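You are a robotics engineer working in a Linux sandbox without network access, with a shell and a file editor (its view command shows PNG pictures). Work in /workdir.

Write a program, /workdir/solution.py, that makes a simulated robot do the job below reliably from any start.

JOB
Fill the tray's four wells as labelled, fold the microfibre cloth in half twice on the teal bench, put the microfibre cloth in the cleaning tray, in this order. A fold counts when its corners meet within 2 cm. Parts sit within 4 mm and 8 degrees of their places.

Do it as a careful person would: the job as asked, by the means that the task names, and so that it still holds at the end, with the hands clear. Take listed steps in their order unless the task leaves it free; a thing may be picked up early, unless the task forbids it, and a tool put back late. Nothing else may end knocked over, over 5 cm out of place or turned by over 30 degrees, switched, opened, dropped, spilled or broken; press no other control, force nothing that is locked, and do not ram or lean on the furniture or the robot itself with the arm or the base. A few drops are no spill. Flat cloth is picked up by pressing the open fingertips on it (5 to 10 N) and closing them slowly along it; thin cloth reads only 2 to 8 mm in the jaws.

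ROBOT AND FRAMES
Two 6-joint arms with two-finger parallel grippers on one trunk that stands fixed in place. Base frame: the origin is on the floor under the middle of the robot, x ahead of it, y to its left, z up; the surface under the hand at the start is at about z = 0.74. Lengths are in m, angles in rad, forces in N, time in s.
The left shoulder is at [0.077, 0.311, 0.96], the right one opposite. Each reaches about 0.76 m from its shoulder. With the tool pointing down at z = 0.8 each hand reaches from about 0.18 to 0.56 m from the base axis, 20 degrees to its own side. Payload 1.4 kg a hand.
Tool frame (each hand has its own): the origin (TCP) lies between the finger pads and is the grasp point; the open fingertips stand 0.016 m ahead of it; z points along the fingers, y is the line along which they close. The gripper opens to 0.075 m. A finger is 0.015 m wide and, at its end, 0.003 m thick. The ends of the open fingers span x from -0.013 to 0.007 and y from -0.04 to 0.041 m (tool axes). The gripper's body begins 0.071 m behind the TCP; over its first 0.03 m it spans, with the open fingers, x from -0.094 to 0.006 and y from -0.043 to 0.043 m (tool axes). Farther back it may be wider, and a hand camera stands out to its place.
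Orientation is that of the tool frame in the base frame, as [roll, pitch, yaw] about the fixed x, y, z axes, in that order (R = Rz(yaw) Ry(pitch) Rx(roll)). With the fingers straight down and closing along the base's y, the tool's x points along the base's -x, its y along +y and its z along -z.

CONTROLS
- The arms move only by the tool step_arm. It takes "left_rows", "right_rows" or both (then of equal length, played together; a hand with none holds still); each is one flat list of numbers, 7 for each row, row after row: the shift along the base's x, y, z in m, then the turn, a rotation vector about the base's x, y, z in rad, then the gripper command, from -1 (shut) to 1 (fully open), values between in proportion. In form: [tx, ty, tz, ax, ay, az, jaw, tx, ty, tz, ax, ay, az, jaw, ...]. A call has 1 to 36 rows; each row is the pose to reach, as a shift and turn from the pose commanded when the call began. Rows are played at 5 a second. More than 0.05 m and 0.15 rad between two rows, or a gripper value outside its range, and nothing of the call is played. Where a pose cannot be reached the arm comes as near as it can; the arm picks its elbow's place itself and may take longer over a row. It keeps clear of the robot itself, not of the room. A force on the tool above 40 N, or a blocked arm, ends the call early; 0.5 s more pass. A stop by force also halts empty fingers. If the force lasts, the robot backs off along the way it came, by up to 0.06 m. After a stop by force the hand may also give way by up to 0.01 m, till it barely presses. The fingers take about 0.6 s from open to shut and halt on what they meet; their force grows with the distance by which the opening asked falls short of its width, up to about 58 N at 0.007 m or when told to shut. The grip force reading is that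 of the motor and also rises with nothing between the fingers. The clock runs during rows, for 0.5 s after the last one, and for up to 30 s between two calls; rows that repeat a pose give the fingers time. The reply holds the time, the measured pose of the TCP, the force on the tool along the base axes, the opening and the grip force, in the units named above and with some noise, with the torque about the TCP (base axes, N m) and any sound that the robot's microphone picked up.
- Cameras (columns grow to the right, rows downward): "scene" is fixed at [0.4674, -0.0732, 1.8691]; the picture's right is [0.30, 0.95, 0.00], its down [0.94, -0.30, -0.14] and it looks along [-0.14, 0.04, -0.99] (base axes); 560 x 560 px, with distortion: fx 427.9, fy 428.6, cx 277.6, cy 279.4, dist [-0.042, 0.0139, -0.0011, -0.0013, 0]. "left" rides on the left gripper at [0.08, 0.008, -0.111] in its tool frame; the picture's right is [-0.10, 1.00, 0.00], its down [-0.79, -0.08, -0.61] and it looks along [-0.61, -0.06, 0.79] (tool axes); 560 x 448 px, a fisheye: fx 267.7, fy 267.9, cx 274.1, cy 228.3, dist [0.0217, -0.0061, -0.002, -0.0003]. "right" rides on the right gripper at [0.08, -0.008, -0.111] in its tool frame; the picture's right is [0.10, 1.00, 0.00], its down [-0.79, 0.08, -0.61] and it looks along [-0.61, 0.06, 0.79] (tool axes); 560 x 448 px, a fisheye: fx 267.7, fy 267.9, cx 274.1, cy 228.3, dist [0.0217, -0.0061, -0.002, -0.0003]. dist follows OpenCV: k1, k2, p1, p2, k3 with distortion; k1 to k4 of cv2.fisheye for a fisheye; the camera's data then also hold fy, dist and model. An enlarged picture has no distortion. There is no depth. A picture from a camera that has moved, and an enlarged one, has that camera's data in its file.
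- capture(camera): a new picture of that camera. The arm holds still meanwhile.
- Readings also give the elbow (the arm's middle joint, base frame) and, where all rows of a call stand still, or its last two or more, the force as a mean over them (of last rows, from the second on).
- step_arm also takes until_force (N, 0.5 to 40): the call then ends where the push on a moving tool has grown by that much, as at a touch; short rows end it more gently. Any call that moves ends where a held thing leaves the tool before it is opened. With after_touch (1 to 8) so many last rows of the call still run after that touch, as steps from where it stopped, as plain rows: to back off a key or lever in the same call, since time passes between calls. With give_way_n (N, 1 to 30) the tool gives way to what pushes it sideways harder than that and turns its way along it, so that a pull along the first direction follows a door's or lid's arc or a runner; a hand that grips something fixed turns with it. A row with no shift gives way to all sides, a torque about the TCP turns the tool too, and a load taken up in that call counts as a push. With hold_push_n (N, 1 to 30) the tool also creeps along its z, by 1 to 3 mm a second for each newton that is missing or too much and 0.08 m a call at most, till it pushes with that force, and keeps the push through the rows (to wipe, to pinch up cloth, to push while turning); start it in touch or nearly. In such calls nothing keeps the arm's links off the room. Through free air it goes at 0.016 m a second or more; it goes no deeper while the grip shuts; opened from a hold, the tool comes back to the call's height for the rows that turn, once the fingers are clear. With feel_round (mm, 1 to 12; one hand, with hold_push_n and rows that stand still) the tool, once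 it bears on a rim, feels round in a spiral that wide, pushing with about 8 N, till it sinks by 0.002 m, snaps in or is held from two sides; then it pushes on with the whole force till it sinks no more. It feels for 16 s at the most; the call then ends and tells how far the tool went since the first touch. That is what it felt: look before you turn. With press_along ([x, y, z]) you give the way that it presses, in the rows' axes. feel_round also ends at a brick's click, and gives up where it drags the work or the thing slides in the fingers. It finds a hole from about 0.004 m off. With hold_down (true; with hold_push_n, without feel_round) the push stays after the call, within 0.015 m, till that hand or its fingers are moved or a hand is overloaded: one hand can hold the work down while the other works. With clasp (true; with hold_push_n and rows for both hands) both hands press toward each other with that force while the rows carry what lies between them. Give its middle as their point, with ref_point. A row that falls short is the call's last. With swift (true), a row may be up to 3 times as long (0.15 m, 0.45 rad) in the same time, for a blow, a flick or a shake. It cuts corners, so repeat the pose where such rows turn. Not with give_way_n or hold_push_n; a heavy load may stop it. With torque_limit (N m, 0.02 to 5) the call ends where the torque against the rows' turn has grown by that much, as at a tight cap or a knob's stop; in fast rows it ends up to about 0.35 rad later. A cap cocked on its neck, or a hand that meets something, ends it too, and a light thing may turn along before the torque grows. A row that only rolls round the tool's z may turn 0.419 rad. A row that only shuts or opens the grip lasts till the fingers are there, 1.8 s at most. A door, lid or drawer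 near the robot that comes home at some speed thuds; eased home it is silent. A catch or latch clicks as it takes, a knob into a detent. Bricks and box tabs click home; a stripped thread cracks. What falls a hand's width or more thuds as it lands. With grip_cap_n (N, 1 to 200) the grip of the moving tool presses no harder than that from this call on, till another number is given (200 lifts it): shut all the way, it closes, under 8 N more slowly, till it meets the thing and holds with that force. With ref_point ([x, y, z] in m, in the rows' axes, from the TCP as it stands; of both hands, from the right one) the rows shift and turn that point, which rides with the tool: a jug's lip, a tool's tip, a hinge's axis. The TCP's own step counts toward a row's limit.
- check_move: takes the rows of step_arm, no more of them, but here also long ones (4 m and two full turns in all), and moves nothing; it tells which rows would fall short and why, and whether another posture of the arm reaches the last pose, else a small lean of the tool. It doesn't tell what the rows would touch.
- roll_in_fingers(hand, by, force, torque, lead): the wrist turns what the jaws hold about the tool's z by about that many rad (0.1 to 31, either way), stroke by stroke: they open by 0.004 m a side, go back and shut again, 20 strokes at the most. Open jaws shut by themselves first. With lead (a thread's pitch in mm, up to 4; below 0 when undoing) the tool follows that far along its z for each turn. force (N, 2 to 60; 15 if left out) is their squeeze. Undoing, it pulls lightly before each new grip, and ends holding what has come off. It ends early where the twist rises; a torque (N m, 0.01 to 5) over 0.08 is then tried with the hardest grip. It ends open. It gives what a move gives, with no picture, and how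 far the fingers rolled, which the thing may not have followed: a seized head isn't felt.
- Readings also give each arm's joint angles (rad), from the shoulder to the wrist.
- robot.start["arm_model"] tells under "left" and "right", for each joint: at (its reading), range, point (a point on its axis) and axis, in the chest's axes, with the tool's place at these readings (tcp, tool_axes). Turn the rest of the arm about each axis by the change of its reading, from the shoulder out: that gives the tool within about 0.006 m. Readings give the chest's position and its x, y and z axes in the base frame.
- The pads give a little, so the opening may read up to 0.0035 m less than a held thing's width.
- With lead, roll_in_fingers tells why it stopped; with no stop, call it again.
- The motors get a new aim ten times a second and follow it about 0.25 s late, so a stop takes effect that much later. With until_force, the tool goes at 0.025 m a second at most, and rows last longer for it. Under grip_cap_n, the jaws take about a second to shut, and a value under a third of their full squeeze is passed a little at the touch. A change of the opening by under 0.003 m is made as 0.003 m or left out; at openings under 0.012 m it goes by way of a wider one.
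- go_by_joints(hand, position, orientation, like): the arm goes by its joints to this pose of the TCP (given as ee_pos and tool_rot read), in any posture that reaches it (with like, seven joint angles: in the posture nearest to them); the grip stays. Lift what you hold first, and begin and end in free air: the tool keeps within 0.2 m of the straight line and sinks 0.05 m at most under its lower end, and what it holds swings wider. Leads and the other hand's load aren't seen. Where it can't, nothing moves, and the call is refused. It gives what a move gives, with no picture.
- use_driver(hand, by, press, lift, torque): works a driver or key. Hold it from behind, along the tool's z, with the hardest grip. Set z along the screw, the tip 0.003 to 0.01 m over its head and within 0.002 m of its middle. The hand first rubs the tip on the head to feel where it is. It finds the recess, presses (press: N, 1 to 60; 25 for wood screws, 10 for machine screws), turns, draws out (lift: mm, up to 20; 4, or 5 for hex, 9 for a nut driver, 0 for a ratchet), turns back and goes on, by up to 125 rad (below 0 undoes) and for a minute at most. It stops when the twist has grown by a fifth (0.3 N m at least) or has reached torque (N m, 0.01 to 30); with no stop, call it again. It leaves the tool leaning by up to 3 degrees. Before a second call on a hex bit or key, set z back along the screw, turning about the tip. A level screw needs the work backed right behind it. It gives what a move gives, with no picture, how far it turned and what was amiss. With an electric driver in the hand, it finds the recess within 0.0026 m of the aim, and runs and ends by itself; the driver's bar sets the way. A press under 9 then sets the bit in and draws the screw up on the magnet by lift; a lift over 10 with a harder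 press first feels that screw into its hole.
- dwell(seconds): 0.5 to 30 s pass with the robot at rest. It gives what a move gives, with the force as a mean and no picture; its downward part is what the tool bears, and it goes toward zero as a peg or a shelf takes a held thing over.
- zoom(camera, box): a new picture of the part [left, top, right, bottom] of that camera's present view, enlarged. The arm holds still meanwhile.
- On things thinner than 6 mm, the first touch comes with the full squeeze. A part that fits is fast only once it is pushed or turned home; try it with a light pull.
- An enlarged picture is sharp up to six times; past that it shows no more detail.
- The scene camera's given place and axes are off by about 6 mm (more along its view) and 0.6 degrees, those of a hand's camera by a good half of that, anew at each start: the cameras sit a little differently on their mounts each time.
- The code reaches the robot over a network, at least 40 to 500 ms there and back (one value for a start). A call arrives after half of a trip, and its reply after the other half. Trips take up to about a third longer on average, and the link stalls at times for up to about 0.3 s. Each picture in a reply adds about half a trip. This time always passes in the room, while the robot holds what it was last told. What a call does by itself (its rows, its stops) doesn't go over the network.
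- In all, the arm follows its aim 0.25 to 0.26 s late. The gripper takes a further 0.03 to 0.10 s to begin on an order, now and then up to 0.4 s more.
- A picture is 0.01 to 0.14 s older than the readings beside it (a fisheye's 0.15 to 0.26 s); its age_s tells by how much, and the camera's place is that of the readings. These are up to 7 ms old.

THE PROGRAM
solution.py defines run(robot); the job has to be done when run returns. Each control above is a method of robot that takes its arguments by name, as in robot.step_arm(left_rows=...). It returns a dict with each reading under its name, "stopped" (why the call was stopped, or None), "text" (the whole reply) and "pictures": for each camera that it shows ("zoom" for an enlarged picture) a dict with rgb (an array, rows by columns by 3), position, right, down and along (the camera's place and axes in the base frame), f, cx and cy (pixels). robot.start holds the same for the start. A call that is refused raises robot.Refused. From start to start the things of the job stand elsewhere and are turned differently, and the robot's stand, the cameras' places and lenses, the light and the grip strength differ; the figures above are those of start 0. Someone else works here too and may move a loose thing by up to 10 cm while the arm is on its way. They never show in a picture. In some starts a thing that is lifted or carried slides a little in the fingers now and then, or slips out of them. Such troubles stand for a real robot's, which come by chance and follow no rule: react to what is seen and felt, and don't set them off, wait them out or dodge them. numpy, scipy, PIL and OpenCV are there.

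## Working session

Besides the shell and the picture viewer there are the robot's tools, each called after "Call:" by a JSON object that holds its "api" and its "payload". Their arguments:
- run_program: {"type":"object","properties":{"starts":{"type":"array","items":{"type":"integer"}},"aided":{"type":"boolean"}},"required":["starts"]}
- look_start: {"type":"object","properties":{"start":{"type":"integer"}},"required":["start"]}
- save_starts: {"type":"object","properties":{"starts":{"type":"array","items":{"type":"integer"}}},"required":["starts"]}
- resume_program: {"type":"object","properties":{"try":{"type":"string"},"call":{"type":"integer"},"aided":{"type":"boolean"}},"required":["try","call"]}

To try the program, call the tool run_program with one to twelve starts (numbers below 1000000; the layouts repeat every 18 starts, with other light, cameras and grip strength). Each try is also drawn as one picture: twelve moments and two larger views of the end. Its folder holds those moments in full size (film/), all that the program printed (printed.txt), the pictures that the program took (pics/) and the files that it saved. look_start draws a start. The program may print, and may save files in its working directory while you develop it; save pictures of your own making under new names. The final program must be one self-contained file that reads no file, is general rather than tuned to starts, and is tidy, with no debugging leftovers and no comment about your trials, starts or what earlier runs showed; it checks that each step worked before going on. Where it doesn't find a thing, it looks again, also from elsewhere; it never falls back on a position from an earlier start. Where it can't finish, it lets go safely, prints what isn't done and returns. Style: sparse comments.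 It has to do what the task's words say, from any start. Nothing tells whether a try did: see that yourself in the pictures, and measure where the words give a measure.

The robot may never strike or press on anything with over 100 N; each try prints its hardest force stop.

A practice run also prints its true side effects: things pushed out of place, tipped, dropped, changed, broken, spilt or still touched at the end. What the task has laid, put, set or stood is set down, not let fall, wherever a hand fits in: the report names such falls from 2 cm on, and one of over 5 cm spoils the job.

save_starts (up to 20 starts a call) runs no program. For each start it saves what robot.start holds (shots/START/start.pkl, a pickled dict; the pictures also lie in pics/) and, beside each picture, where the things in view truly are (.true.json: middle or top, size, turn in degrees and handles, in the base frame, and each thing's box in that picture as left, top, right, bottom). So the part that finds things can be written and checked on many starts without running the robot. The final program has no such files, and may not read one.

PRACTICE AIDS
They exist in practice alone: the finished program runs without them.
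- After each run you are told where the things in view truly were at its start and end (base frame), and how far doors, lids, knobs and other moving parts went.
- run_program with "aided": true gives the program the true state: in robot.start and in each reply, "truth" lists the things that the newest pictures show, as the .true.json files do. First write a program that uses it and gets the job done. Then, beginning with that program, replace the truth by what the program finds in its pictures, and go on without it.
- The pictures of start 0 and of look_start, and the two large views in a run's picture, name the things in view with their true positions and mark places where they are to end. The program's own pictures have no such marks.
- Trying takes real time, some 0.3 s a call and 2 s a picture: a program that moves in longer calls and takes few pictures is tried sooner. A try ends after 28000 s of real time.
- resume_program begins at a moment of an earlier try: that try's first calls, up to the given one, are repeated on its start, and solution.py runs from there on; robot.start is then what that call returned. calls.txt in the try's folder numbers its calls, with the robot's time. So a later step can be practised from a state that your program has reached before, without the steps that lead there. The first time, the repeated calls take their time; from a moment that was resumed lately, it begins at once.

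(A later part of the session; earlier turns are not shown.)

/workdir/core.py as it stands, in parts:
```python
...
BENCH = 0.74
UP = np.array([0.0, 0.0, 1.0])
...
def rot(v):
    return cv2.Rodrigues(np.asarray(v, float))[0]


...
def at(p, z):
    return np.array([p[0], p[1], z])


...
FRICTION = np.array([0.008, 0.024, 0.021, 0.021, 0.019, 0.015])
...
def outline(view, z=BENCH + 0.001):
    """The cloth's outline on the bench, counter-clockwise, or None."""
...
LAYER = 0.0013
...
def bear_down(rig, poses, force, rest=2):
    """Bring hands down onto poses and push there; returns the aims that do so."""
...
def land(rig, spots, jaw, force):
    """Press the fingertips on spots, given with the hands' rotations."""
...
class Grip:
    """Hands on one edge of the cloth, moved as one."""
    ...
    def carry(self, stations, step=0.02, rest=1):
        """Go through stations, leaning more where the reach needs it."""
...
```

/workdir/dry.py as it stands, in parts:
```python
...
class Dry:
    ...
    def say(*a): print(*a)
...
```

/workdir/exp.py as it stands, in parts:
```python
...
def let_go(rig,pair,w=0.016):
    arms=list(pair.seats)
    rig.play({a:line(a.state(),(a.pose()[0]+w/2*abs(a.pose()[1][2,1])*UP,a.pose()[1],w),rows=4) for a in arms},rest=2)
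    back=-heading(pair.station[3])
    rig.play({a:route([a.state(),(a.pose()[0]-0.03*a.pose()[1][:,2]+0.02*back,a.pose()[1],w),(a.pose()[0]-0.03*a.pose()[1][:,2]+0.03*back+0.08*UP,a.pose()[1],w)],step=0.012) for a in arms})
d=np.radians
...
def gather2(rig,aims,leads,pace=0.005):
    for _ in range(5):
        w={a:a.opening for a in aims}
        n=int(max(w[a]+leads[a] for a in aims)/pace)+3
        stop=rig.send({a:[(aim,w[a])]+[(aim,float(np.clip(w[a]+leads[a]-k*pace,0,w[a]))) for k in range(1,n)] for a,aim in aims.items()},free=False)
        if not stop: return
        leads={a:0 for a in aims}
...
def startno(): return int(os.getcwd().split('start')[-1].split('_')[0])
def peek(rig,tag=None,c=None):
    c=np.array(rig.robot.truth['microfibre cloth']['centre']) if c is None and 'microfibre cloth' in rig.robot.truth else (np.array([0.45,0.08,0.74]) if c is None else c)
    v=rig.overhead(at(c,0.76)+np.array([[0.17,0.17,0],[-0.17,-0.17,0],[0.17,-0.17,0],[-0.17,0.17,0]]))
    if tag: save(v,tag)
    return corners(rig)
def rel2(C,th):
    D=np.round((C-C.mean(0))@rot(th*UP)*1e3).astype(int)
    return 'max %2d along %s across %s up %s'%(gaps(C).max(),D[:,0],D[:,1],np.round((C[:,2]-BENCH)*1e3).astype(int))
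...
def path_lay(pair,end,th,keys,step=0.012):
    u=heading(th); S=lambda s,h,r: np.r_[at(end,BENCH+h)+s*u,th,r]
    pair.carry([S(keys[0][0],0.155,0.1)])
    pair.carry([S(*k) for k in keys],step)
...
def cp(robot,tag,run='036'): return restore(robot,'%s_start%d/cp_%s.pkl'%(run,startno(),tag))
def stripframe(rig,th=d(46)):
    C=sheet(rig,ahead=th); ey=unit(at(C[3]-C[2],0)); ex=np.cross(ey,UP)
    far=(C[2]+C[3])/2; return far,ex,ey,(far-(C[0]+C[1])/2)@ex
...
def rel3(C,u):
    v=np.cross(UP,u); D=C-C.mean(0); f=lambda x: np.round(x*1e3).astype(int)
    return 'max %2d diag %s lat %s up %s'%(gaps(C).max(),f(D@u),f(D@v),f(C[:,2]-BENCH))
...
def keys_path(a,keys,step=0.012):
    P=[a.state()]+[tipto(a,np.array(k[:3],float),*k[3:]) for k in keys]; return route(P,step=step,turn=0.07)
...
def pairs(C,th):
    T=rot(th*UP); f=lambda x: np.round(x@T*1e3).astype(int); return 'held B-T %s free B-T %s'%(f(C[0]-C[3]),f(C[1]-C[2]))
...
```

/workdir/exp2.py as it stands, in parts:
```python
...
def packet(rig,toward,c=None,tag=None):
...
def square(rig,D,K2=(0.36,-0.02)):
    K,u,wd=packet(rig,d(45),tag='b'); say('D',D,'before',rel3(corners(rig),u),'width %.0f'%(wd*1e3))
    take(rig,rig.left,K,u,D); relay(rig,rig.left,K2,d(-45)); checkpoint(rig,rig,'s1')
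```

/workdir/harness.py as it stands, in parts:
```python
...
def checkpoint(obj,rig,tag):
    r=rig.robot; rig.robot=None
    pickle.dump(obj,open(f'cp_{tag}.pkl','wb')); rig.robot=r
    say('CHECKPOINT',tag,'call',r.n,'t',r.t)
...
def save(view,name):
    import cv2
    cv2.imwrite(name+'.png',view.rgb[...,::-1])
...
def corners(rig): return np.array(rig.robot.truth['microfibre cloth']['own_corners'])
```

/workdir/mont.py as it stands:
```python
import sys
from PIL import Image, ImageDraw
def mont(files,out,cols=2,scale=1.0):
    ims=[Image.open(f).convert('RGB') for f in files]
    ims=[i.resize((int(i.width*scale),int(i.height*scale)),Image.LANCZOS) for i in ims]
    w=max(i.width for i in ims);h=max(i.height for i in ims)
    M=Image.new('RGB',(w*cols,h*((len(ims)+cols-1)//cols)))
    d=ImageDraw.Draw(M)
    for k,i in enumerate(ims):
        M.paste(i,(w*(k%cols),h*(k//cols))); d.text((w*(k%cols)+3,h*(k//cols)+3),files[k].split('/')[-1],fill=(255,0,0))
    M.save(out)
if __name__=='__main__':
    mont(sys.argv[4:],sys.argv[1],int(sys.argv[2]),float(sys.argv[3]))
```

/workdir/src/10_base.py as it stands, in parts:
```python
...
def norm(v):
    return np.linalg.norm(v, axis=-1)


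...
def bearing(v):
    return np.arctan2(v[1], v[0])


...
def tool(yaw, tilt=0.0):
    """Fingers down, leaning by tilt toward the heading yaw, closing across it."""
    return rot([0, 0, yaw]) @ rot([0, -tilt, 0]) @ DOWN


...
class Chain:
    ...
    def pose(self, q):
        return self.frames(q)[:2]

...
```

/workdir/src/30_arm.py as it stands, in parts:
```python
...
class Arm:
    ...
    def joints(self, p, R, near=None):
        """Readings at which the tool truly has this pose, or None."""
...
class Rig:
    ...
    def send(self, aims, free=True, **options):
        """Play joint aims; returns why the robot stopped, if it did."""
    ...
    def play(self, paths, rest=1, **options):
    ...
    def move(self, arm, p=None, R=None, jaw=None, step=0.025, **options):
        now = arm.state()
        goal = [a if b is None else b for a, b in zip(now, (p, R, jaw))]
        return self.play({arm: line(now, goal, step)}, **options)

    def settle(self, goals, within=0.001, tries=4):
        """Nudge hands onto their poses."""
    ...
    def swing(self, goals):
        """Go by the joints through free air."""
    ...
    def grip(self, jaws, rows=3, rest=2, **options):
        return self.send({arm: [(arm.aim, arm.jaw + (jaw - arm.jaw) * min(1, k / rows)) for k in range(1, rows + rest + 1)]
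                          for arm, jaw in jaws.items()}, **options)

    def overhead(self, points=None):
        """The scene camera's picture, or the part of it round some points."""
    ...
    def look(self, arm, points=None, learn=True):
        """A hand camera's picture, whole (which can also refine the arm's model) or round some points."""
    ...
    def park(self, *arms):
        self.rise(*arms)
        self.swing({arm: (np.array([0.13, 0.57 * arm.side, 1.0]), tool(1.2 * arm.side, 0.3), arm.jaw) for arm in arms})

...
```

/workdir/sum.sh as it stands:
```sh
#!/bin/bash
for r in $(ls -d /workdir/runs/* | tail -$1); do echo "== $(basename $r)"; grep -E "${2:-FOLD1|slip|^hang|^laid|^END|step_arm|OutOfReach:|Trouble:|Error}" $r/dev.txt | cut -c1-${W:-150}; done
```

Call:
{"api": "resume_program", "payload": {"try": "036_start136", "call": 84, "aided": true}}

```text
start 136: the program ran to its end; ended at 222 s after 23 calls; force stops 0; side effects: none; picture: runs/062_start136/film.png
truly, at the start (base frame, m): air blower middle [0.205, 0.399, 0.792], turned -126.0 degrees; screen cleaner middle [0.426, 0.351, 0.794], turned -79.0 degrees; dust brush middle [0.328, 0.337, 0.781], turned 8.0 degrees; swab tube middle [0.248, 0.232, 0.779], turned -112.0 degrees; microfibre cloth middle [0.441, 0.057, 0.742], its own corners [[0.249, 0.17, 0.741], [0.324, -0.133, 0.741], [0.633, -0.053, 0.741], [0.557, 0.242, 0.741]], 99% lying open; teal bench top [0.498, -0.275, 0.74], turned -90.0 degrees; tray top [0.313, -0.265, 0.744], turned -90.0 degrees; cleaning tray middle [0.35, -0.265, 0.754], turned -90.0 degrees
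truly, at the end (base frame, m): air blower middle [0.205, 0.399, 0.792], turned -126.0 degrees; screen cleaner middle [0.426, 0.351, 0.794], turned -79.0 degrees; dust brush middle [0.328, 0.337, 0.781], turned 8.0 degrees; swab tube middle [0.248, 0.232, 0.779], turned -112.0 degrees; microfibre cloth middle [0.303, 0.048, 0.751], its own corners [[0.37, -0.03, 0.751], [0.364, -0.028, 0.751], [0.371, -0.024, 0.755], [0.371, -0.018, 0.743]], 23% lying open; teal bench top [0.498, -0.275, 0.74], turned -90.0 degrees; tray top [0.313, -0.265, 0.744], turned -90.0 degrees; bridge bar middle [0.214, -0.665, 0.745], turned -90.0 degrees; white phone middle [0.283, -0.54, 0.745], turned -90.0 degrees; thumb nut middle [0.27, -0.665, 0.747], turned 0.0 degrees; thumb nut middle [0.328, -0.665, 0.747], turned 0.0 degrees; pressure plate middle [0.283, -0.79, 0.748], turned -90.0 degrees; green pad middle [0.423, -0.5, 0.744], turned 0.0 degrees
```

Call:
{"api": "resume_program", "payload": {"try": "036_start137", "call": 82, "aided": true}}

```text
start 137: the program ran to its end; ended at 228 s after 22 calls; force stops 0; side effects: none; picture: runs/063_start137/film.png
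truly, at the start (base frame, m): air blower middle [0.444, 0.444, 0.792], turned -100.0 degrees; screen cleaner middle [0.265, 0.491, 0.794], turned -112.0 degrees; dust brush middle [0.248, 0.429, 0.781], turned -83.0 degrees; swab tube middle [0.235, 0.329, 0.779], turned -120.0 degrees; microfibre cloth middle [0.398, 0.103, 0.742], its own corners [[0.239, 0.259, 0.741], [0.239, -0.054, 0.741], [0.558, -0.049, 0.741], [0.554, 0.256, 0.741]], 96% lying open; teal bench top [0.498, -0.225, 0.74], turned -90.0 degrees; tray top [0.313, -0.215, 0.744], turned -90.0 degrees; cleaning tray middle [0.35, -0.215, 0.754], turned -90.0 degrees
truly, at the end (base frame, m): air blower middle [0.444, 0.444, 0.792], turned -100.0 degrees; screen cleaner middle [0.265, 0.491, 0.794], turned -112.0 degrees; dust brush middle [0.248, 0.429, 0.781], turned -83.0 degrees; swab tube middle [0.235, 0.329, 0.779], turned -120.0 degrees; microfibre cloth middle [0.287, 0.06, 0.753], its own corners [[0.373, -0.018, 0.743], [0.367, -0.023, 0.744], [0.377, -0.033, 0.751], [0.306, 0.229, 0.746]], 28% lying open; teal bench top [0.498, -0.225, 0.74], turned -90.0 degrees; tray top [0.313, -0.215, 0.744], turned -90.0 degrees; bridge bar middle [0.214, -0.615, 0.745], turned -90.0 degrees; thumb nut middle [0.27, -0.615, 0.747], turned 0.0 degrees; white phone middle [0.283, -0.49, 0.745], turned -90.0 degrees; thumb nut middle [0.328, -0.615, 0.747], turned 0.0 degrees; pressure plate middle [0.283, -0.74, 0.748], turned -90.0 degrees; green pad middle [0.423, -0.45, 0.744], turned 0.0 degrees; red pad middle [0.423, -0.78, 0.744], turned 0.0 degrees
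```

Call:
{"api": "resume_program", "payload": {"try": "036_start154", "call": 81, "aided": true}}

```text
start 154: the program ran to its end; ended at 209 s after 23 calls; force stops 0; side effects: none; picture: runs/064_start154/film.png
truly, at the start (base frame, m): air blower middle [0.205, 0.399, 0.792], turned -126.0 degrees; screen cleaner middle [0.426, 0.351, 0.794], turned -79.0 degrees; dust brush middle [0.328, 0.337, 0.781], turned 8.0 degrees; swab tube middle [0.248, 0.232, 0.779], turned -112.0 degrees; microfibre cloth middle [0.441, 0.057, 0.742], its own corners [[0.249, 0.17, 0.741], [0.324, -0.133, 0.741], [0.633, -0.053, 0.741], [0.557, 0.242, 0.741]], 99% lying open; teal bench top [0.498, -0.275, 0.74], turned -90.0 degrees; tray top [0.313, -0.265, 0.744], turned -90.0 degrees; cleaning tray middle [0.35, -0.265, 0.754], turned -90.0 degrees
truly, at the end (base frame, m): air blower middle [0.205, 0.399, 0.792], turned -126.0 degrees; screen cleaner middle [0.426, 0.351, 0.794], turned -79.0 degrees; dust brush middle [0.328, 0.337, 0.781], turned 8.0 degrees; swab tube middle [0.248, 0.232, 0.779], turned -112.0 degrees; microfibre cloth middle [0.293, 0.047, 0.748], its own corners [[0.376, -0.025, 0.748], [0.365, -0.02, 0.753], [0.365, -0.017, 0.758], [0.368, -0.024, 0.741]], 25% lying open; teal bench top [0.498, -0.275, 0.74], turned -90.0 degrees; tray top [0.313, -0.265, 0.744], turned -90.0 degrees; bridge bar middle [0.214, -0.665, 0.745], turned -90.0 degrees; white phone middle [0.283, -0.54, 0.745], turned -90.0 degrees; thumb nut middle [0.27, -0.665, 0.747], turned 0.0 degrees; thumb nut middle [0.328, -0.665, 0.747], turned 0.0 degrees; pressure plate middle [0.283, -0.79, 0.748], turned -90.0 degrees; green pad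 middle [0.423, -0.5, 0.744], turned 0.0 degrees
```

```bash
cd /workdir && W=170 ./sum.sh 3 "."
```

```text
== 062_start136
D 0.02 before max 29 diag [ 4 -1  0 -4] lat [ -9 -14   9  15] up [2 6 4 3] width 60
  depth [20. 15. 16. 12.] lat [ -8. -13.  10.  16.]
   [9 step_arm t=188.9] ['stopped in row 15 (left hand): the held thing left the tool; the commanded pose is now the measured one']
pinched max 12 diag [ 4  0  0 -4] lat [0 0 0 0] up [ 8 10 12  1] open 2.3
hang max 11 diag [ 3 -3 -1  1] lat [0 0 0 1] up [264 264 266 255]
laid max 11 diag [ 3 -2 -2  1] lat [0 0 1 0] up [17 17 19  8]
END max 15 diag [ 4 -1  1 -4] lat [-3 -6  2  6] up [11 11 15  3] K off [10.  3.]
CHECKPOINT s1 call 23 t 222.1
== 063_start137
D 0.02 before max 29 diag [ 2 -1  3 -4] lat [-10 -12   5  17] up [2 4 5 1] width 62
  depth [18. 16. 19. 12.] lat [-12. -15.   2.  14.]
pinched max 24 diag [-1 -2  9 -5] lat [ 1 -1 -1  1] up [ 1  5 20  1] open 4.2
hang max 286 diag [-10 -13  -8  32] lat [-30 -30 -31  91] up [260 264 282  27]
laid max 264 diag [  56   52   59 -166] lat [-33 -34 -35 102] up [ 9 12 30  6]
END max 271 diag [  52   52   66 -170] lat [-28 -36 -36  99] up [ 3  4 11  6] K off [-45.  39.]
CHECKPOINT s1 call 22 t 227.3
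== 064_start154
D 0.02 before max 21 diag [ 5 -1 -3 -1] lat [-9  0 -2 11] up [2 4 6 1] width 59
  depth [21. 15. 13. 14.] lat [-6.  3.  1. 14.]
   [9 step_arm t=171.3] ['stopped in row 14 (left hand): the held thing left the tool; the commanded pose is now the measured one']
pinched max 24 diag [ 8 -3 -3 -2] lat [ 1  0 -1  0] up [ 5 17 25  1] open 2.5
hang max 23 diag [10 -5 -8  3] lat [ 1 -1 -1  0] up [261 267 274 254]
laid max 22 diag [11 -5 -8  2] lat [0 0 0 0] up [16 21 28  8]
END max 19 diag [ 8 -4 -6  1] lat [ 3 -1  1 -2] up [ 8 13 18  1] K off [7. 5.]
CHECKPOINT s1 call 23 t 208.7
```

```bash
cd /workdir && rm -f tmp/m.png && python mont.py tmp/m.png 5 0.55 $(for r in 062_start136 063_start137 064_start154; do for t in b k0 k1 ru re; do echo runs/$r/$t.png; done; done)
```

```text
(no output)
```

View /workdir/tmp/m.png

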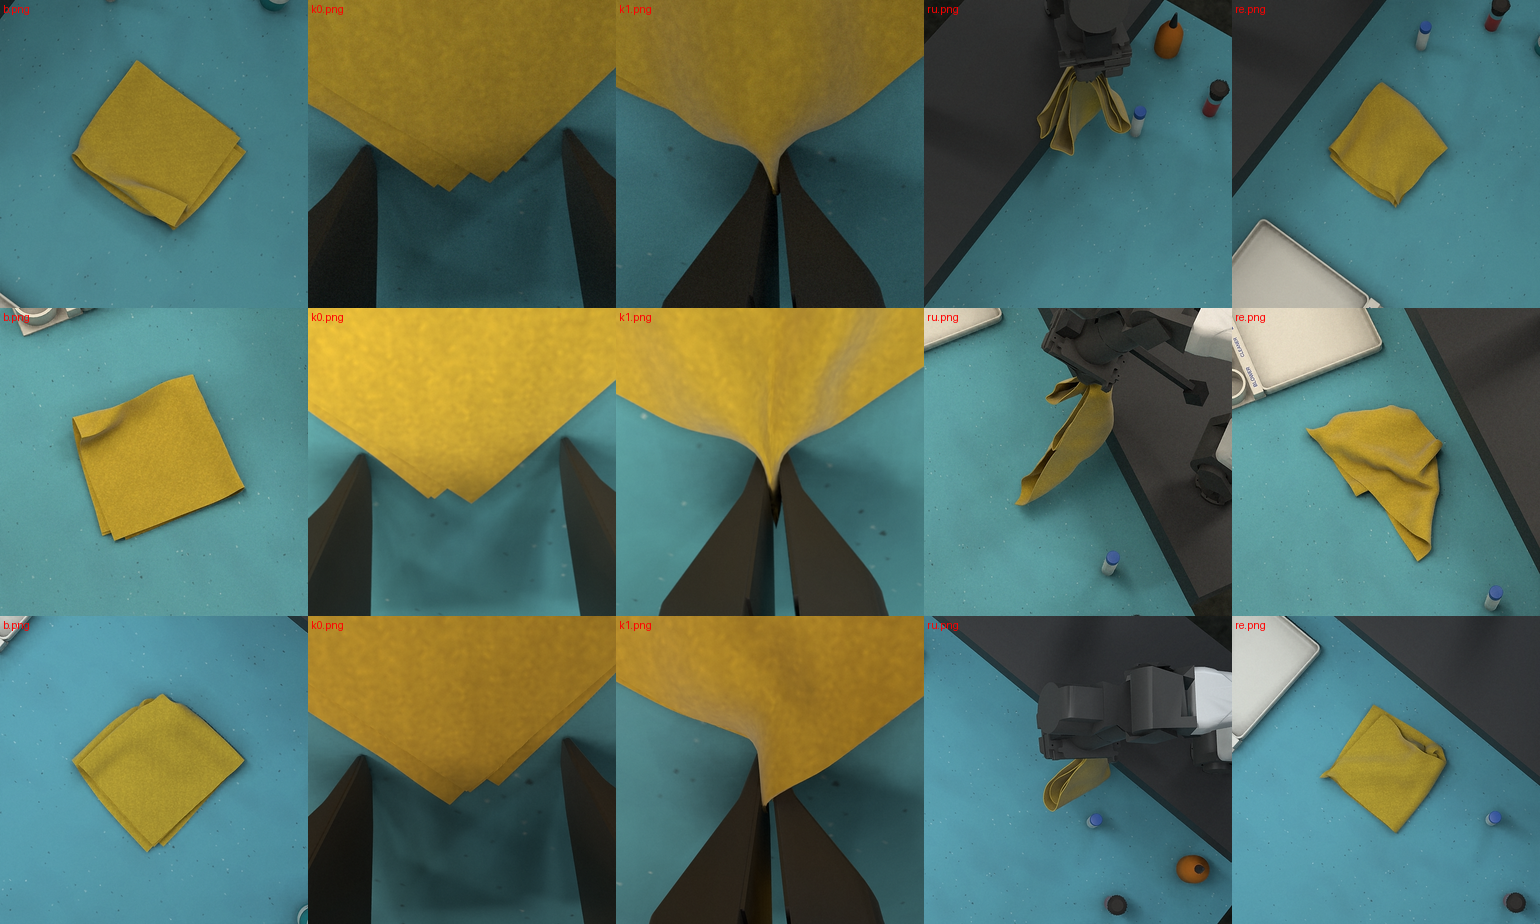

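```bash
cd /workdir && cat >> exp2.py <<'EOF'
def pat(rig,a,K,u,depths,force=4,tilt=20,across=False,w=0.0):
    R=tool(bearing(u),d(tilt))
    rig.swing({a:(at(K-depths[0]*u,0.83),R,w)})
    for D in depths:
        spot=at(K-D*u,BENCH+4*LAYER)
        rig.move(a,spot-toe(R)+0.035*UP,R,w); rig.settle({a:(spot-toe(R)+0.03*UP,R)},0.0015,1)
        bear_down(rig,{a:(spot-toe(R),R)},force,3); say('  pressed',D,rel3(peek(rig),u))
        rig.move(a,spot-toe(R)+0.04*UP,R,step=0.01); say('  after',rel3(peek(rig),u)); save(rig.look(a,at(K,0.75)+np.array([0.05*R[:,1],-0.05*R[:,1]]),learn=False),'p%d'%(D*1e3))
def pat_test(rig):
    K,u,wd=packet(rig,d(-45),tag='b'); say('before',rel3(corners(rig),u))
    pat(rig,rig.left,K,u,[0.03,0.018,0.008])
    rig.robot.dwell(seconds=10); rig.park(rig.left); say('END',rel3(peek(rig,'e'),u))
EOF
cat > solution.py <<'EOF'
import sys; sys.path.insert(0,'/workdir')
from exp2 import *
@guarded
def run(robot):
    if startno()==154: pat_test(cp(robot,'s1','064'))
    else:
        rig=cp(robot,'f2'); square(rig,0.027); pat_test(rig)
EOF
```

```text
(no output)
```

Call:
{"api": "resume_program", "payload": {"try": "064_start154", "call": 104, "aided": true}}

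```text
start 154: the program ran to its end; ended at 259 s after 28 calls; force stops 0; side effects: none; picture: runs/065_start154/film.png
truly, at the start (base frame, m): air blower middle [0.205, 0.399, 0.792], turned -126.0 degrees; screen cleaner middle [0.426, 0.351, 0.794], turned -79.0 degrees; dust brush middle [0.328, 0.337, 0.781], turned 8.0 degrees; swab tube middle [0.248, 0.232, 0.779], turned -112.0 degrees; microfibre cloth middle [0.441, 0.057, 0.742], its own corners [[0.249, 0.17, 0.741], [0.324, -0.133, 0.741], [0.633, -0.053, 0.741], [0.557, 0.242, 0.741]], 99% lying open; teal bench top [0.498, -0.275, 0.74], turned -90.0 degrees; tray top [0.313, -0.265, 0.744], turned -90.0 degrees; cleaning tray middle [0.35, -0.265, 0.754], turned -90.0 degrees
truly, at the end (base frame, m): air blower middle [0.205, 0.399, 0.792], turned -126.0 degrees; screen cleaner middle [0.426, 0.351, 0.794], turned -79.0 degrees; dust brush middle [0.328, 0.337, 0.781], turned 8.0 degrees; swab tube middle [0.248, 0.232, 0.779], turned -112.0 degrees; microfibre cloth middle [0.293, 0.046, 0.747], its own corners [[0.379, -0.023, 0.745], [0.364, -0.022, 0.751], [0.366, -0.02, 0.752], [0.369, -0.024, 0.741]], 25% lying open; teal bench top [0.498, -0.275, 0.74], turned -90.0 degrees; tray top [0.313, -0.265, 0.744], turned -90.0 degrees; bridge bar middle [0.214, -0.665, 0.745], turned -90.0 degrees; white phone middle [0.283, -0.54, 0.745], turned -90.0 degrees; thumb nut middle [0.27, -0.665, 0.747], turned 0.0 degrees; thumb nut middle [0.328, -0.665, 0.747], turned 0.0 degrees; pressure plate middle [0.283, -0.79, 0.748], turned -90.0 degrees; green pad middle [0.423, -0.5, 0.744], turned 0.0 degrees
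```

Call:
{"api": "resume_program", "payload": {"try": "036_start137", "call": 82, "aided": true}}

```text
start 137: the program ran to its end; ended at 287 s after 50 calls; force stops 0; side effects: none; picture: runs/066_start137/film.png
truly, at the start (base frame, m): air blower middle [0.444, 0.444, 0.792], turned -100.0 degrees; screen cleaner middle [0.265, 0.491, 0.794], turned -112.0 degrees; dust brush middle [0.248, 0.429, 0.781], turned -83.0 degrees; swab tube middle [0.235, 0.329, 0.779], turned -120.0 degrees; microfibre cloth middle [0.398, 0.103, 0.742], its own corners [[0.239, 0.259, 0.741], [0.239, -0.054, 0.741], [0.558, -0.049, 0.741], [0.554, 0.256, 0.741]], 96% lying open; teal bench top [0.498, -0.225, 0.74], turned -90.0 degrees; tray top [0.313, -0.215, 0.744], turned -90.0 degrees; cleaning tray middle [0.35, -0.215, 0.754], turned -90.0 degrees
truly, at the end (base frame, m): air blower middle [0.444, 0.444, 0.792], turned -100.0 degrees; screen cleaner middle [0.265, 0.491, 0.794], turned -112.0 degrees; dust brush middle [0.248, 0.429, 0.781], turned -83.0 degrees; swab tube middle [0.235, 0.329, 0.779], turned -120.0 degrees; microfibre cloth middle [0.308, 0.023, 0.751], its own corners [[0.379, -0.047, 0.743], [0.371, -0.038, 0.747], [0.387, -0.033, 0.748], [0.389, -0.037, 0.741]], 24% lying open; teal bench top [0.498, -0.225, 0.74], turned -90.0 degrees; tray top [0.313, -0.215, 0.744], turned -90.0 degrees; bridge bar middle [0.214, -0.615, 0.745], turned -90.0 degrees; thumb nut middle [0.27, -0.615, 0.747], turned 0.0 degrees; white phone middle [0.283, -0.49, 0.745], turned -90.0 degrees; thumb nut middle [0.328, -0.615, 0.747], turned 0.0 degrees; pressure plate middle [0.283, -0.74, 0.748], turned -90.0 degrees;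 green pad middle [0.423, -0.45, 0.744], turned 0.0 degrees; red pad middle [0.423, -0.78, 0.744], turned 0.0 degrees
```

```bash
cd /workdir && W=170 ./sum.sh 2 "."; rm -f tmp/m.png && python mont.py tmp/m.png 5 0.55 $(for r in 065_start154 066_start137; do for t in b p30 p18 p8 e; do echo runs/$r/$t.png; done; done)
```

```text
== 065_start154
before max 19 diag [ 8 -4 -6  1] lat [ 2 -1  1 -2] up [ 8 13 18  1]
  pressed 0.03 max 16 diag [ 8 -4 -5  1] lat [ 4 -3  1 -1] up [2 9 9 1]
  after max 16 diag [ 8 -4 -5  1] lat [ 3 -2  0 -1] up [ 7 14 15  1]
  pressed 0.018 max 16 diag [ 8 -4 -5  1] lat [ 6 -4 -1 -1] up [1 3 3 0]
  after max 16 diag [ 8 -4 -5  1] lat [ 5 -3  0 -1] up [ 6 12 13  1]
  pressed 0.008 max 16 diag [ 8 -4 -5  1] lat [ 6 -4 -1 -2] up [1 3 3 0]
  after max 16 diag [ 8 -4 -4  1] lat [ 6 -3 -1 -2] up [ 5 11 12  1]
END max 16 diag [ 8 -4 -4  1] lat [ 6 -3 -1 -2] up [ 5 11 12  1]
== 066_start137
D 0.027 before max 29 diag [ 2 -1  3 -4] lat [-10 -12   5  17] up [2 4 5 1] width 62
  depth [26. 23. 27. 20.] lat [-13. -15.   2.  14.]
pinched max 23 diag [ 5 -7  4 -2] lat [-1 -1  2  1] up [ 9 28 31 21] open 4.6
hang max 23 diag [  8 -10   0   2] lat [-1 -1  1  1] up [270 283 290 277]
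laid max 21 diag [  7 -10   0   2] lat [-1 -1  1  1] up [25 38 45 32]
END max 23 diag [ 4 -9  1  4] lat [-10  -4   7   7] up [14 30 30 15] K off [24. -0.]
CHECKPOINT s1 call 22 t 228.4
before max 23 diag [ 3 -9  1  5] lat [-10  -3   6   7] up [14 30 30 15]
  pressed 0.03 max 19 diag [ 5 -9 -3  7] lat [-8 -5  8  5] up [ 3  4 10  1]
  after max 20 diag [ 4 -8 -2  6] lat [-8 -5  8  6] up [ 3  6 13  1]
  pressed 0.018 max 19 diag [ 3 -9  0  6] lat [-7 -5  7  6] up [2 4 2 1]
  after max 19 diag [ 3 -9  0  5] lat [-8 -5  8  6] up [3 6 9 1]
  pressed 0.008 max 19 diag [ 3 -9  1  5] lat [-8 -5  8  6] up [3 5 1 0]
  after max 19 diag [ 3 -9  1  5] lat [-8 -6  8  6] up [3 7 8 1]
END max 19 diag [ 3 -9  1  5] lat [-8 -6  8  6] up [3 7 8 1]
```

View /workdir/tmp/m.png

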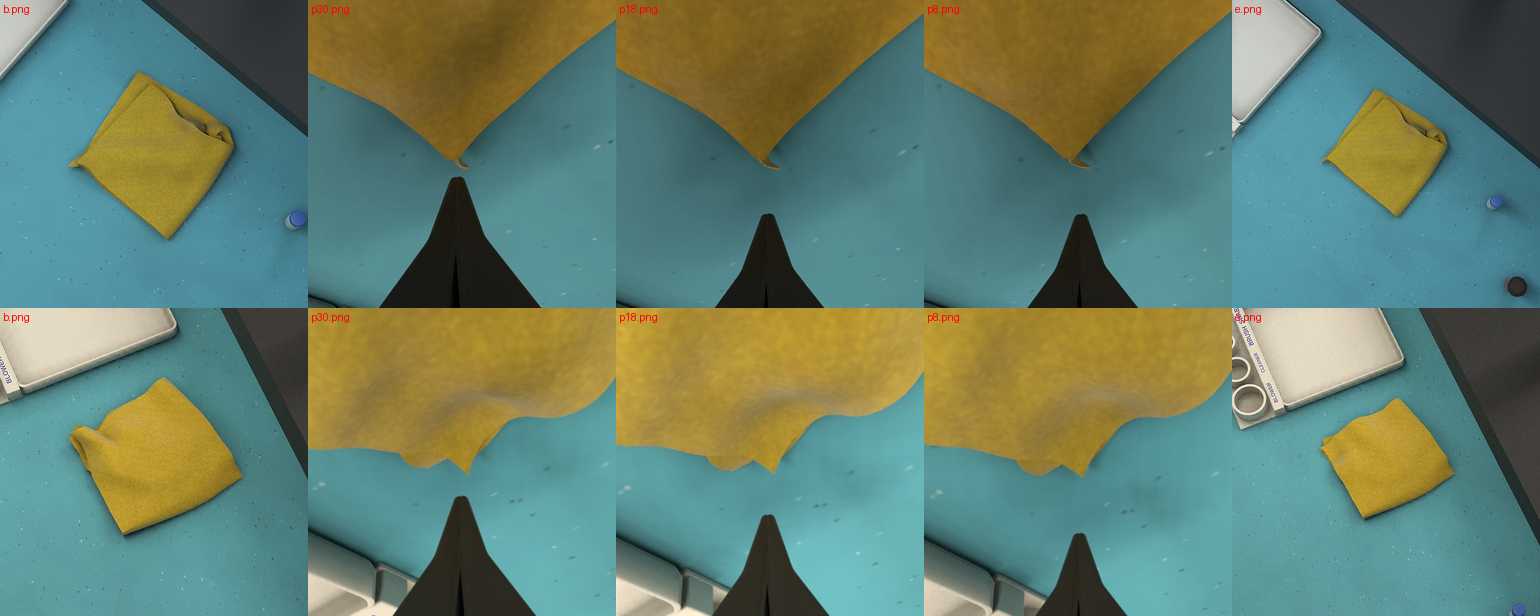

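```bash
cd /workdir && cat >> exp2.py <<'EOF'
def scoop_pair(rig,w=0.05,gap=0.007,share=0.5,force=7,th=d(46),inset=0.02,wr=0.06,lean=0.0):
    L,Rr=rig.arms; far,ex,ey,width=stripframe(rig,th); ah=bearing(ex)-np.pi/2; say('PARAM',w,share,force,'strip',pairs(corners(rig),ah),'width %.0f'%(width*1e3))
    R=rot(np.cross(ex,UP)*(-2*LAYER/w))@tool(ah,d(10)); spot=at(far+(gap-w/2)*ex,BENCH+LAYER)
    rig.swing({L:(at(spot,0.82),R,w)}); aim=land(rig,{L:(spot,R)},w,force)[L]; P=L.pose()[0]
    Z=lambda t: save(rig.look(L,at(spot,0.75)+np.array([0.05*R[:,1],-0.05*R[:,1]]),learn=False),'z'+t)
    Z('0'); dq=L.joints(P-ex*share*w/2,R,L.q)-L.joints(P,R,L.q)
    for _ in range(4):
        if not rig.send({L:[(aim+(dq+np.sign(dq)*FRICTION*(share>0))*(1-j/w),j) for j in list(np.linspace(L.opening,0,int(L.opening/0.005)+2))+[0,0]]},free=False): break
    Z('1'); st(L,'shut'); say('scooped',pairs(peek(rig,'g0'),ah))
    rig.move(L,L.pose()[0]+0.006*UP)
    C=corners(rig); near=outline(rig.overhead(far+np.array([[0.2,0.2,0],[-0.2,-0.2,0]]))); edge=np.percentile((near-far)@ex,3)
    G={Rr:(at(far+(edge+inset)*ex,BENCH+2*LAYER),tool(bearing(ex),d(46)))}
    rig.swing({Rr:(at(G[Rr][0],0.83)-0.04*ex,G[Rr][1],wr)})
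    aims=land(rig,G,wr,8); gather2(rig,aims,{Rr:0}); rig.grip({Rr:0},1,2,free=False); st(Rr,'shut'); say('both',pairs(peek(rig,'g'),ah),'sep %.0f'%(norm(L.pose()[0]-Rr.pose()[0])*1e3))
    pair=Grip(rig,[L,Rr],ah); checkpoint(pair,rig,'g2'); return pair
def finish2(pair):
    rig=pair.rig
    m=pair.station; pair.carry([np.r_[m[:3]+0.15*UP,m[3],0]],0.015); say('hang',rel2(peek(rig,'u'),m[3]))
    path_lay(pair,np.array([0.355,0.09,0]),0,[(0.195,0.135,0.1),(0.15,0.112,0.28),(0,0.012,0.7)]); say('laid',rel2(peek(rig,'l'),0))
    let_go(rig,pair,0.03); rig.park(*rig.arms); say('END',rel2(peek(rig,'e'),0)); checkpoint(rig,rig,'f2')
def by_O(rig,D=0.022,O2=(0.33,-0.02)):
    O,u,wd=packet(rig,d(-135),tag='b'); a=rig.right; say('before',rel3(corners(rig),-u))
    R=tool(bearing(-u)); spot=at(O-D*u,BENCH); rig.swing({a:(at(spot,0.83),R,0.074)})
    aims=land(rig,{a:(spot,R)},0.074,5); gather2(rig,aims,{a:0}); rig.grip({a:0},1,2,free=False); st(a,'shut'); say('pinched',rel3(peek(rig,'k'),-u))
    p=a.pose()[0]; y=bearing(-u); O2=at(O2,BENCH); S=lambda s,h,t: (*(O2-s*u+h*UP),y,d(t))
    rig.play({a:keys_path(a,[(*(p-0.03*u+0.08*UP),y,d(15)),S(0.15,0.245,38)],0.02)},rest=3); say('hang',rel3(peek(rig,'u'),-u))
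    rig.play({a:keys_path(a,[S(0.2,0.215,38),S(0.16,0.175,30),S(0,0.006,0)])}); say('laid',rel3(peek(rig,'l'),-u))
    rig.grip({a:0.04},5,1); rig.move(a,a.pose()[0]+0.07*UP); rig.park(a); say('END',rel3(peek(rig,'e'),-u))
EOF
cat > solution.py <<'EOF'
import sys; sys.path.insert(0,'/workdir')
from exp2 import *
@guarded
def run(robot):
    if startno() in (166,172): by_O(cp(robot,'f2'))
    else: finish2(scoop_pair(cp(robot,'f1'),share={137:1.0,136:0.0}.get(startno(),0.5)))
EOF
python dry.py 036_start166 f2 -1;  ls runs/036_start137/pics | grep zoom | tail -9; python dry.py 036_start137 f1 -7
```

```text
before max  0 diag [0 0 0 0] lat [0 0 0 0] up [1 1 1 1]
shut r p [ 0.3388 -0.0088  0.7562] yt [41.9 -0.5] roll -0.2 F [0 0 0] open 4.0 g 0.0 lag [ 10.  54.  26. -55. -24.  14.]
pinched max  0 diag [0 0 0 0] lat [0 0 0 0] up [1 1 1 1]
hang max  0 diag [0 0 0 0] lat [0 0 0 0] up [1 1 1 1]
laid max  0 diag [0 0 0 0] lat [0 0 0 0] up [1 1 1 1]
END max  0 diag [0 0 0 0] lat [0 0 0 0] up [1 1 1 1]
083_zoom.png
090_zoom.json
090_zoom.png
092_zoom.json
092_zoom.png
096_zoom.json
096_zoom.png
103_zoom.json
103_zoom.png
PARAM 0.05 1.0 7 strip held B-T [0 0 0] free B-T [0 0 0] width 141
shut l p [0.4793 0.1125 0.7572] yt [-44.6   7.9] roll -4.4 F [0 0 0] open 4.0 g 0.0 lag [ 14.  55.  24. -58.   9.  14.]
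scooped held B-T [0 0 0] free B-T [0 0 0]
shut r p [0.3773 0.0118 0.7574] yt [47.  34.1] roll 0.2 F [0 0 0] open 4.0 g 0.0 lag [ -13.  166.   22. -159.   23.   23.]
both held B-T [0 0 0] free B-T [0 0 0] sep 143
hang max  0 along [0 0 0 0] across [0 0 0 0] up [1 1 1 1]
laid max  0 along [0 0 0 0] across [0 0 0 0] up [1 1 1 1]
END max  0 along [0 0 0 0] across [0 0 0 0] up [1 1 1 1]
```

Call:
{"api": "resume_program", "payload": {"try": "036_start137", "call": 56, "aided": true}}

```text
start 137: the program ran to its end; ended at 183 s after 31 calls; force stops 0; side effects: none; picture: runs/067_start137/film.png
truly, at the start (base frame, m): air blower middle [0.444, 0.444, 0.792], turned -100.0 degrees; screen cleaner middle [0.265, 0.491, 0.794], turned -112.0 degrees; dust brush middle [0.248, 0.429, 0.781], turned -83.0 degrees; swab tube middle [0.235, 0.329, 0.779], turned -120.0 degrees; microfibre cloth middle [0.398, 0.103, 0.742], its own corners [[0.239, 0.259, 0.741], [0.239, -0.054, 0.741], [0.558, -0.049, 0.741], [0.554, 0.256, 0.741]], 96% lying open; teal bench top [0.498, -0.225, 0.74], turned -90.0 degrees; tray top [0.313, -0.215, 0.744], turned -90.0 degrees; cleaning tray middle [0.35, -0.215, 0.754], turned -90.0 degrees
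truly, at the end (base frame, m): air blower middle [0.444, 0.444, 0.792], turned -100.0 degrees; screen cleaner middle [0.265, 0.491, 0.794], turned -112.0 degrees; dust brush middle [0.248, 0.429, 0.781], turned -83.0 degrees; swab tube middle [0.235, 0.329, 0.779], turned -120.0 degrees; microfibre cloth middle [0.422, 0.067, 0.752], its own corners [[0.45, 0.059, 0.741], [0.516, 0.059, 0.769], [0.506, 0.121, 0.741], [0.463, 0.167, 0.741]], 28% lying open; teal bench top [0.498, -0.225, 0.74], turned -90.0 degrees; tray top [0.313, -0.215, 0.744], turned -90.0 degrees; bridge bar middle [0.214, -0.615, 0.745], turned -90.0 degrees; thumb nut middle [0.27, -0.615, 0.747], turned 0.0 degrees; white phone middle [0.283, -0.49, 0.745], turned -90.0 degrees; thumb nut middle [0.328, -0.615, 0.747], turned 0.0 degrees; pressure plate middle [0.283, -0.74, 0.748], turned -90.0 degrees; green pad middle [0.423, -0.45, 0.744], turned 0.0 degrees; red pad middle [0.423, -0.78, 0.744], turned 0.0 degrees
```

Call:
{"api": "resume_program", "payload": {"try": "036_start173", "call": 56, "aided": true}}

```text
start 173: the program ran to its end; ended at 190 s after 32 calls; force stops 0; side effects: none; picture: runs/068_start173/film.png
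truly, at the start (base frame, m): air blower middle [0.444, 0.444, 0.792], turned -100.0 degrees; screen cleaner middle [0.265, 0.491, 0.794], turned -112.0 degrees; dust brush middle [0.248, 0.429, 0.781], turned -83.0 degrees; swab tube middle [0.235, 0.329, 0.779], turned -120.0 degrees; microfibre cloth middle [0.398, 0.103, 0.742], its own corners [[0.239, 0.259, 0.741], [0.239, -0.054, 0.741], [0.558, -0.049, 0.741], [0.554, 0.256, 0.741]], 96% lying open; teal bench top [0.498, -0.225, 0.74], turned -90.0 degrees; tray top [0.313, -0.215, 0.744], turned -90.0 degrees; cleaning tray middle [0.35, -0.215, 0.754], turned -90.0 degrees
truly, at the end (base frame, m): air blower middle [0.444, 0.444, 0.792], turned -100.0 degrees; screen cleaner middle [0.265, 0.491, 0.794], turned -112.0 degrees; dust brush middle [0.248, 0.429, 0.781], turned -83.0 degrees; swab tube middle [0.235, 0.329, 0.779], turned -120.0 degrees; microfibre cloth middle [0.42, 0.08, 0.749], its own corners [[0.484, 0.081, 0.741], [0.523, 0.049, 0.766], [0.496, 0.168, 0.741], [0.427, 0.201, 0.741]], 31% lying open; teal bench top [0.498, -0.225, 0.74], turned -90.0 degrees; tray top [0.313, -0.215, 0.744], turned -90.0 degrees; bridge bar middle [0.214, -0.615, 0.745], turned -90.0 degrees; thumb nut middle [0.27, -0.615, 0.747], turned 0.0 degrees; white phone middle [0.283, -0.49, 0.745], turned -90.0 degrees; thumb nut middle [0.328, -0.615, 0.747], turned 0.0 degrees; pressure plate middle [0.283, -0.74, 0.748], turned -90.0 degrees; green pad middle [0.423, -0.45, 0.744], turned 0.0 degrees; red pad middle [0.423, -0.78, 0.744], turned 0.0 degrees
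```

Call:
{"api": "resume_program", "payload": {"try": "036_start166", "call": 81, "aided": true}}

```text
start 166: the program ran to its end; ended at 233 s after 18 calls; force stops 0; side effects: none; picture: runs/069_start166/film.png
truly, at the start (base frame, m): air blower middle [0.396, 0.413, 0.792], turned -144.0 degrees; screen cleaner middle [0.246, 0.412, 0.794], turned 70.0 degrees; dust brush middle [0.322, 0.306, 0.781], turned 153.0 degrees; swab tube middle [0.263, 0.275, 0.779], turned -58.0 degrees; microfibre cloth middle [0.447, 0.114, 0.742], its own corners [[0.288, 0.27, 0.741], [0.288, -0.043, 0.741], [0.607, -0.039, 0.741], [0.604, 0.266, 0.741]], 98% lying open; teal bench top [0.498, -0.225, 0.74], turned -90.0 degrees; tray top [0.313, -0.215, 0.744], turned -90.0 degrees; cleaning tray middle [0.35, -0.215, 0.754], turned -90.0 degrees
truly, at the end (base frame, m): air blower middle [0.396, 0.413, 0.792], turned -144.0 degrees; screen cleaner middle [0.246, 0.412, 0.794], turned 70.0 degrees; dust brush middle [0.322, 0.306, 0.781], turned 153.0 degrees; swab tube middle [0.263, 0.275, 0.779], turned -58.0 degrees; microfibre cloth middle [0.395, 0.039, 0.753], its own corners [[0.465, 0.107, 0.744], [0.471, 0.093, 0.747], [0.465, 0.084, 0.747], [0.457, 0.125, 0.746]], 24% lying open; teal bench top [0.498, -0.225, 0.74], turned -90.0 degrees; tray top [0.313, -0.215, 0.744], turned -90.0 degrees; bridge bar middle [0.214, -0.615, 0.745], turned -90.0 degrees; thumb nut middle [0.27, -0.615, 0.747], turned 0.0 degrees; white phone middle [0.283, -0.49, 0.745], turned -90.0 degrees; thumb nut middle [0.328, -0.615, 0.747], turned 0.0 degrees; pressure plate middle [0.283, -0.74, 0.748], turned -90.0 degrees; green pad middle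 [0.423, -0.45, 0.744], turned 0.0 degrees; red pad middle [0.423, -0.78, 0.744], turned 0.0 degrees
```

```bash
cd /workdir && W=170 ./sum.sh 3 "."; rm -f tmp/m.png && python mont.py tmp/m.png 5 0.55 $(for r in 067_start137 068_start173; do for t in z0 z1 g l e; do echo runs/$r/$t.png; done; done; for t in b k u l e; do echo runs/069_start166/$t.png; done)
```

```text
== 067_start137
PARAM 0.05 1.0 7 strip held B-T [-6 -3 -2] free B-T [-4 -1 -2] width 141
shut l p [0.5045 0.1134 0.7577] yt [-43.7  11. ] roll 0.5 F [ 5.2  1.7 10.5] open 1.5 g 51.1 lag [ 32.  40.  46.  11. -48.  36.]
scooped held B-T [-18 -11   0] free B-T [ 10 -14  -1]
shut r p [0.4239 0.0425 0.7522] yt [45.5 45.1] roll 0.4 F [-0.9  0.4  9.7] open 7.2 g 14.1 lag [ -5.  63.  40. 115.  27. -18.]
both held B-T [-23 -22   0] free B-T [ 12 -11  -1] sep 116
CHECKPOINT g2 call 21 t 153.7
hang max 114 along [-58  52  18 -13] across [-34 -37  26  46] up [ 1  1 13 47]
laid max 122 along [-32  31  21 -19] across [-43 -42  20  65] up [ 1 33  1  1]
   [28 step_arm t=172.5] ["left hand out of reach, approached as far as the arm can: row 1 (row 1: the arm would meet the robot's body; short by 0.006 m and 0.017 rad)"]
END max 124 along [-34  32  22 -21] across [-43 -43  19  66] up [ 1 29  1  1]
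CHECKPOINT f2 call 31 t 182.6
== 068_start173
PARAM 0.05 0.5 7 strip held B-T [-4 -1 -2] free B-T [-4 -1 -2] width 141
shut l p [0.5111 0.1266 0.7569] yt [-43.   10.7] roll -0.9 F [ 5.4  0.8 10.7] open 2.2 g 51.3 lag [ 23.  43.  53.   1. -34.  27.]
scooped held B-T [-32 -30   0] free B-T [  2 -11   0]
   [19 step_arm t=156.7] ['stopped in row 12 (right hand): the held thing left the tool; the commanded pose is now the measured one']
shut r p [0.4228 0.048  0.752 ] yt [45.3 45.2] roll 0.2 F [-0.9 -1.5 12.5] open 2.7 g 51.0 lag [ -0.  66.  44. 118.  17. -18.]
both held B-T [-29 -33   0] free B-T [  0 -13   0] sep 121
CHECKPOINT g2 call 22 t 159.9
hang max 99 along [-42  45  13 -16] across [-14 -38  26  26] up [ 1  1 41 47]
laid max 174 along [  2  38   8 -48] across [-41 -76  44  73] up [ 1 28  1  1]
   [29 step_arm t=179.1] ["left hand out of reach, approached as far as the arm can: row 2 (row 2: the arm would meet the robot's body; short by 0.005 m and 0.0 rad)"]
END max 182 along [  1  40  13 -56] across [-44 -76  43  76] up [ 1 26  1  1]
CHECKPOINT f2 call 32 t 189.5
== 069_start166
before max 19 diag [ 8 -4  4 -8] lat [ 6 -9  1  1] up [2 4 5 1]
shut r p [0.3293 0.0051 0.7587] yt [43.3  0.1] roll 0.6 F [-0.1  1.3 13.4] open 4.1 g 39.7 lag [  3.  61.  35. -54.  32.   5.]
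pinched max 21 diag [ 9 -4  0 -5] lat [  4 -12   5   3] up [ 3  7 11  1]
hang max 79 diag [ -2   9  11 -17] lat [ -1  -6 -10  17] up [117 144 166  97]
laid max 43 diag [  4  -2 -13  10] lat [  3 -11 -14  22] up [3 8 6 6]
END max 42 diag [  4  -2 -12  10] lat [  3 -11 -14  22] up [4 7 7 6]
```

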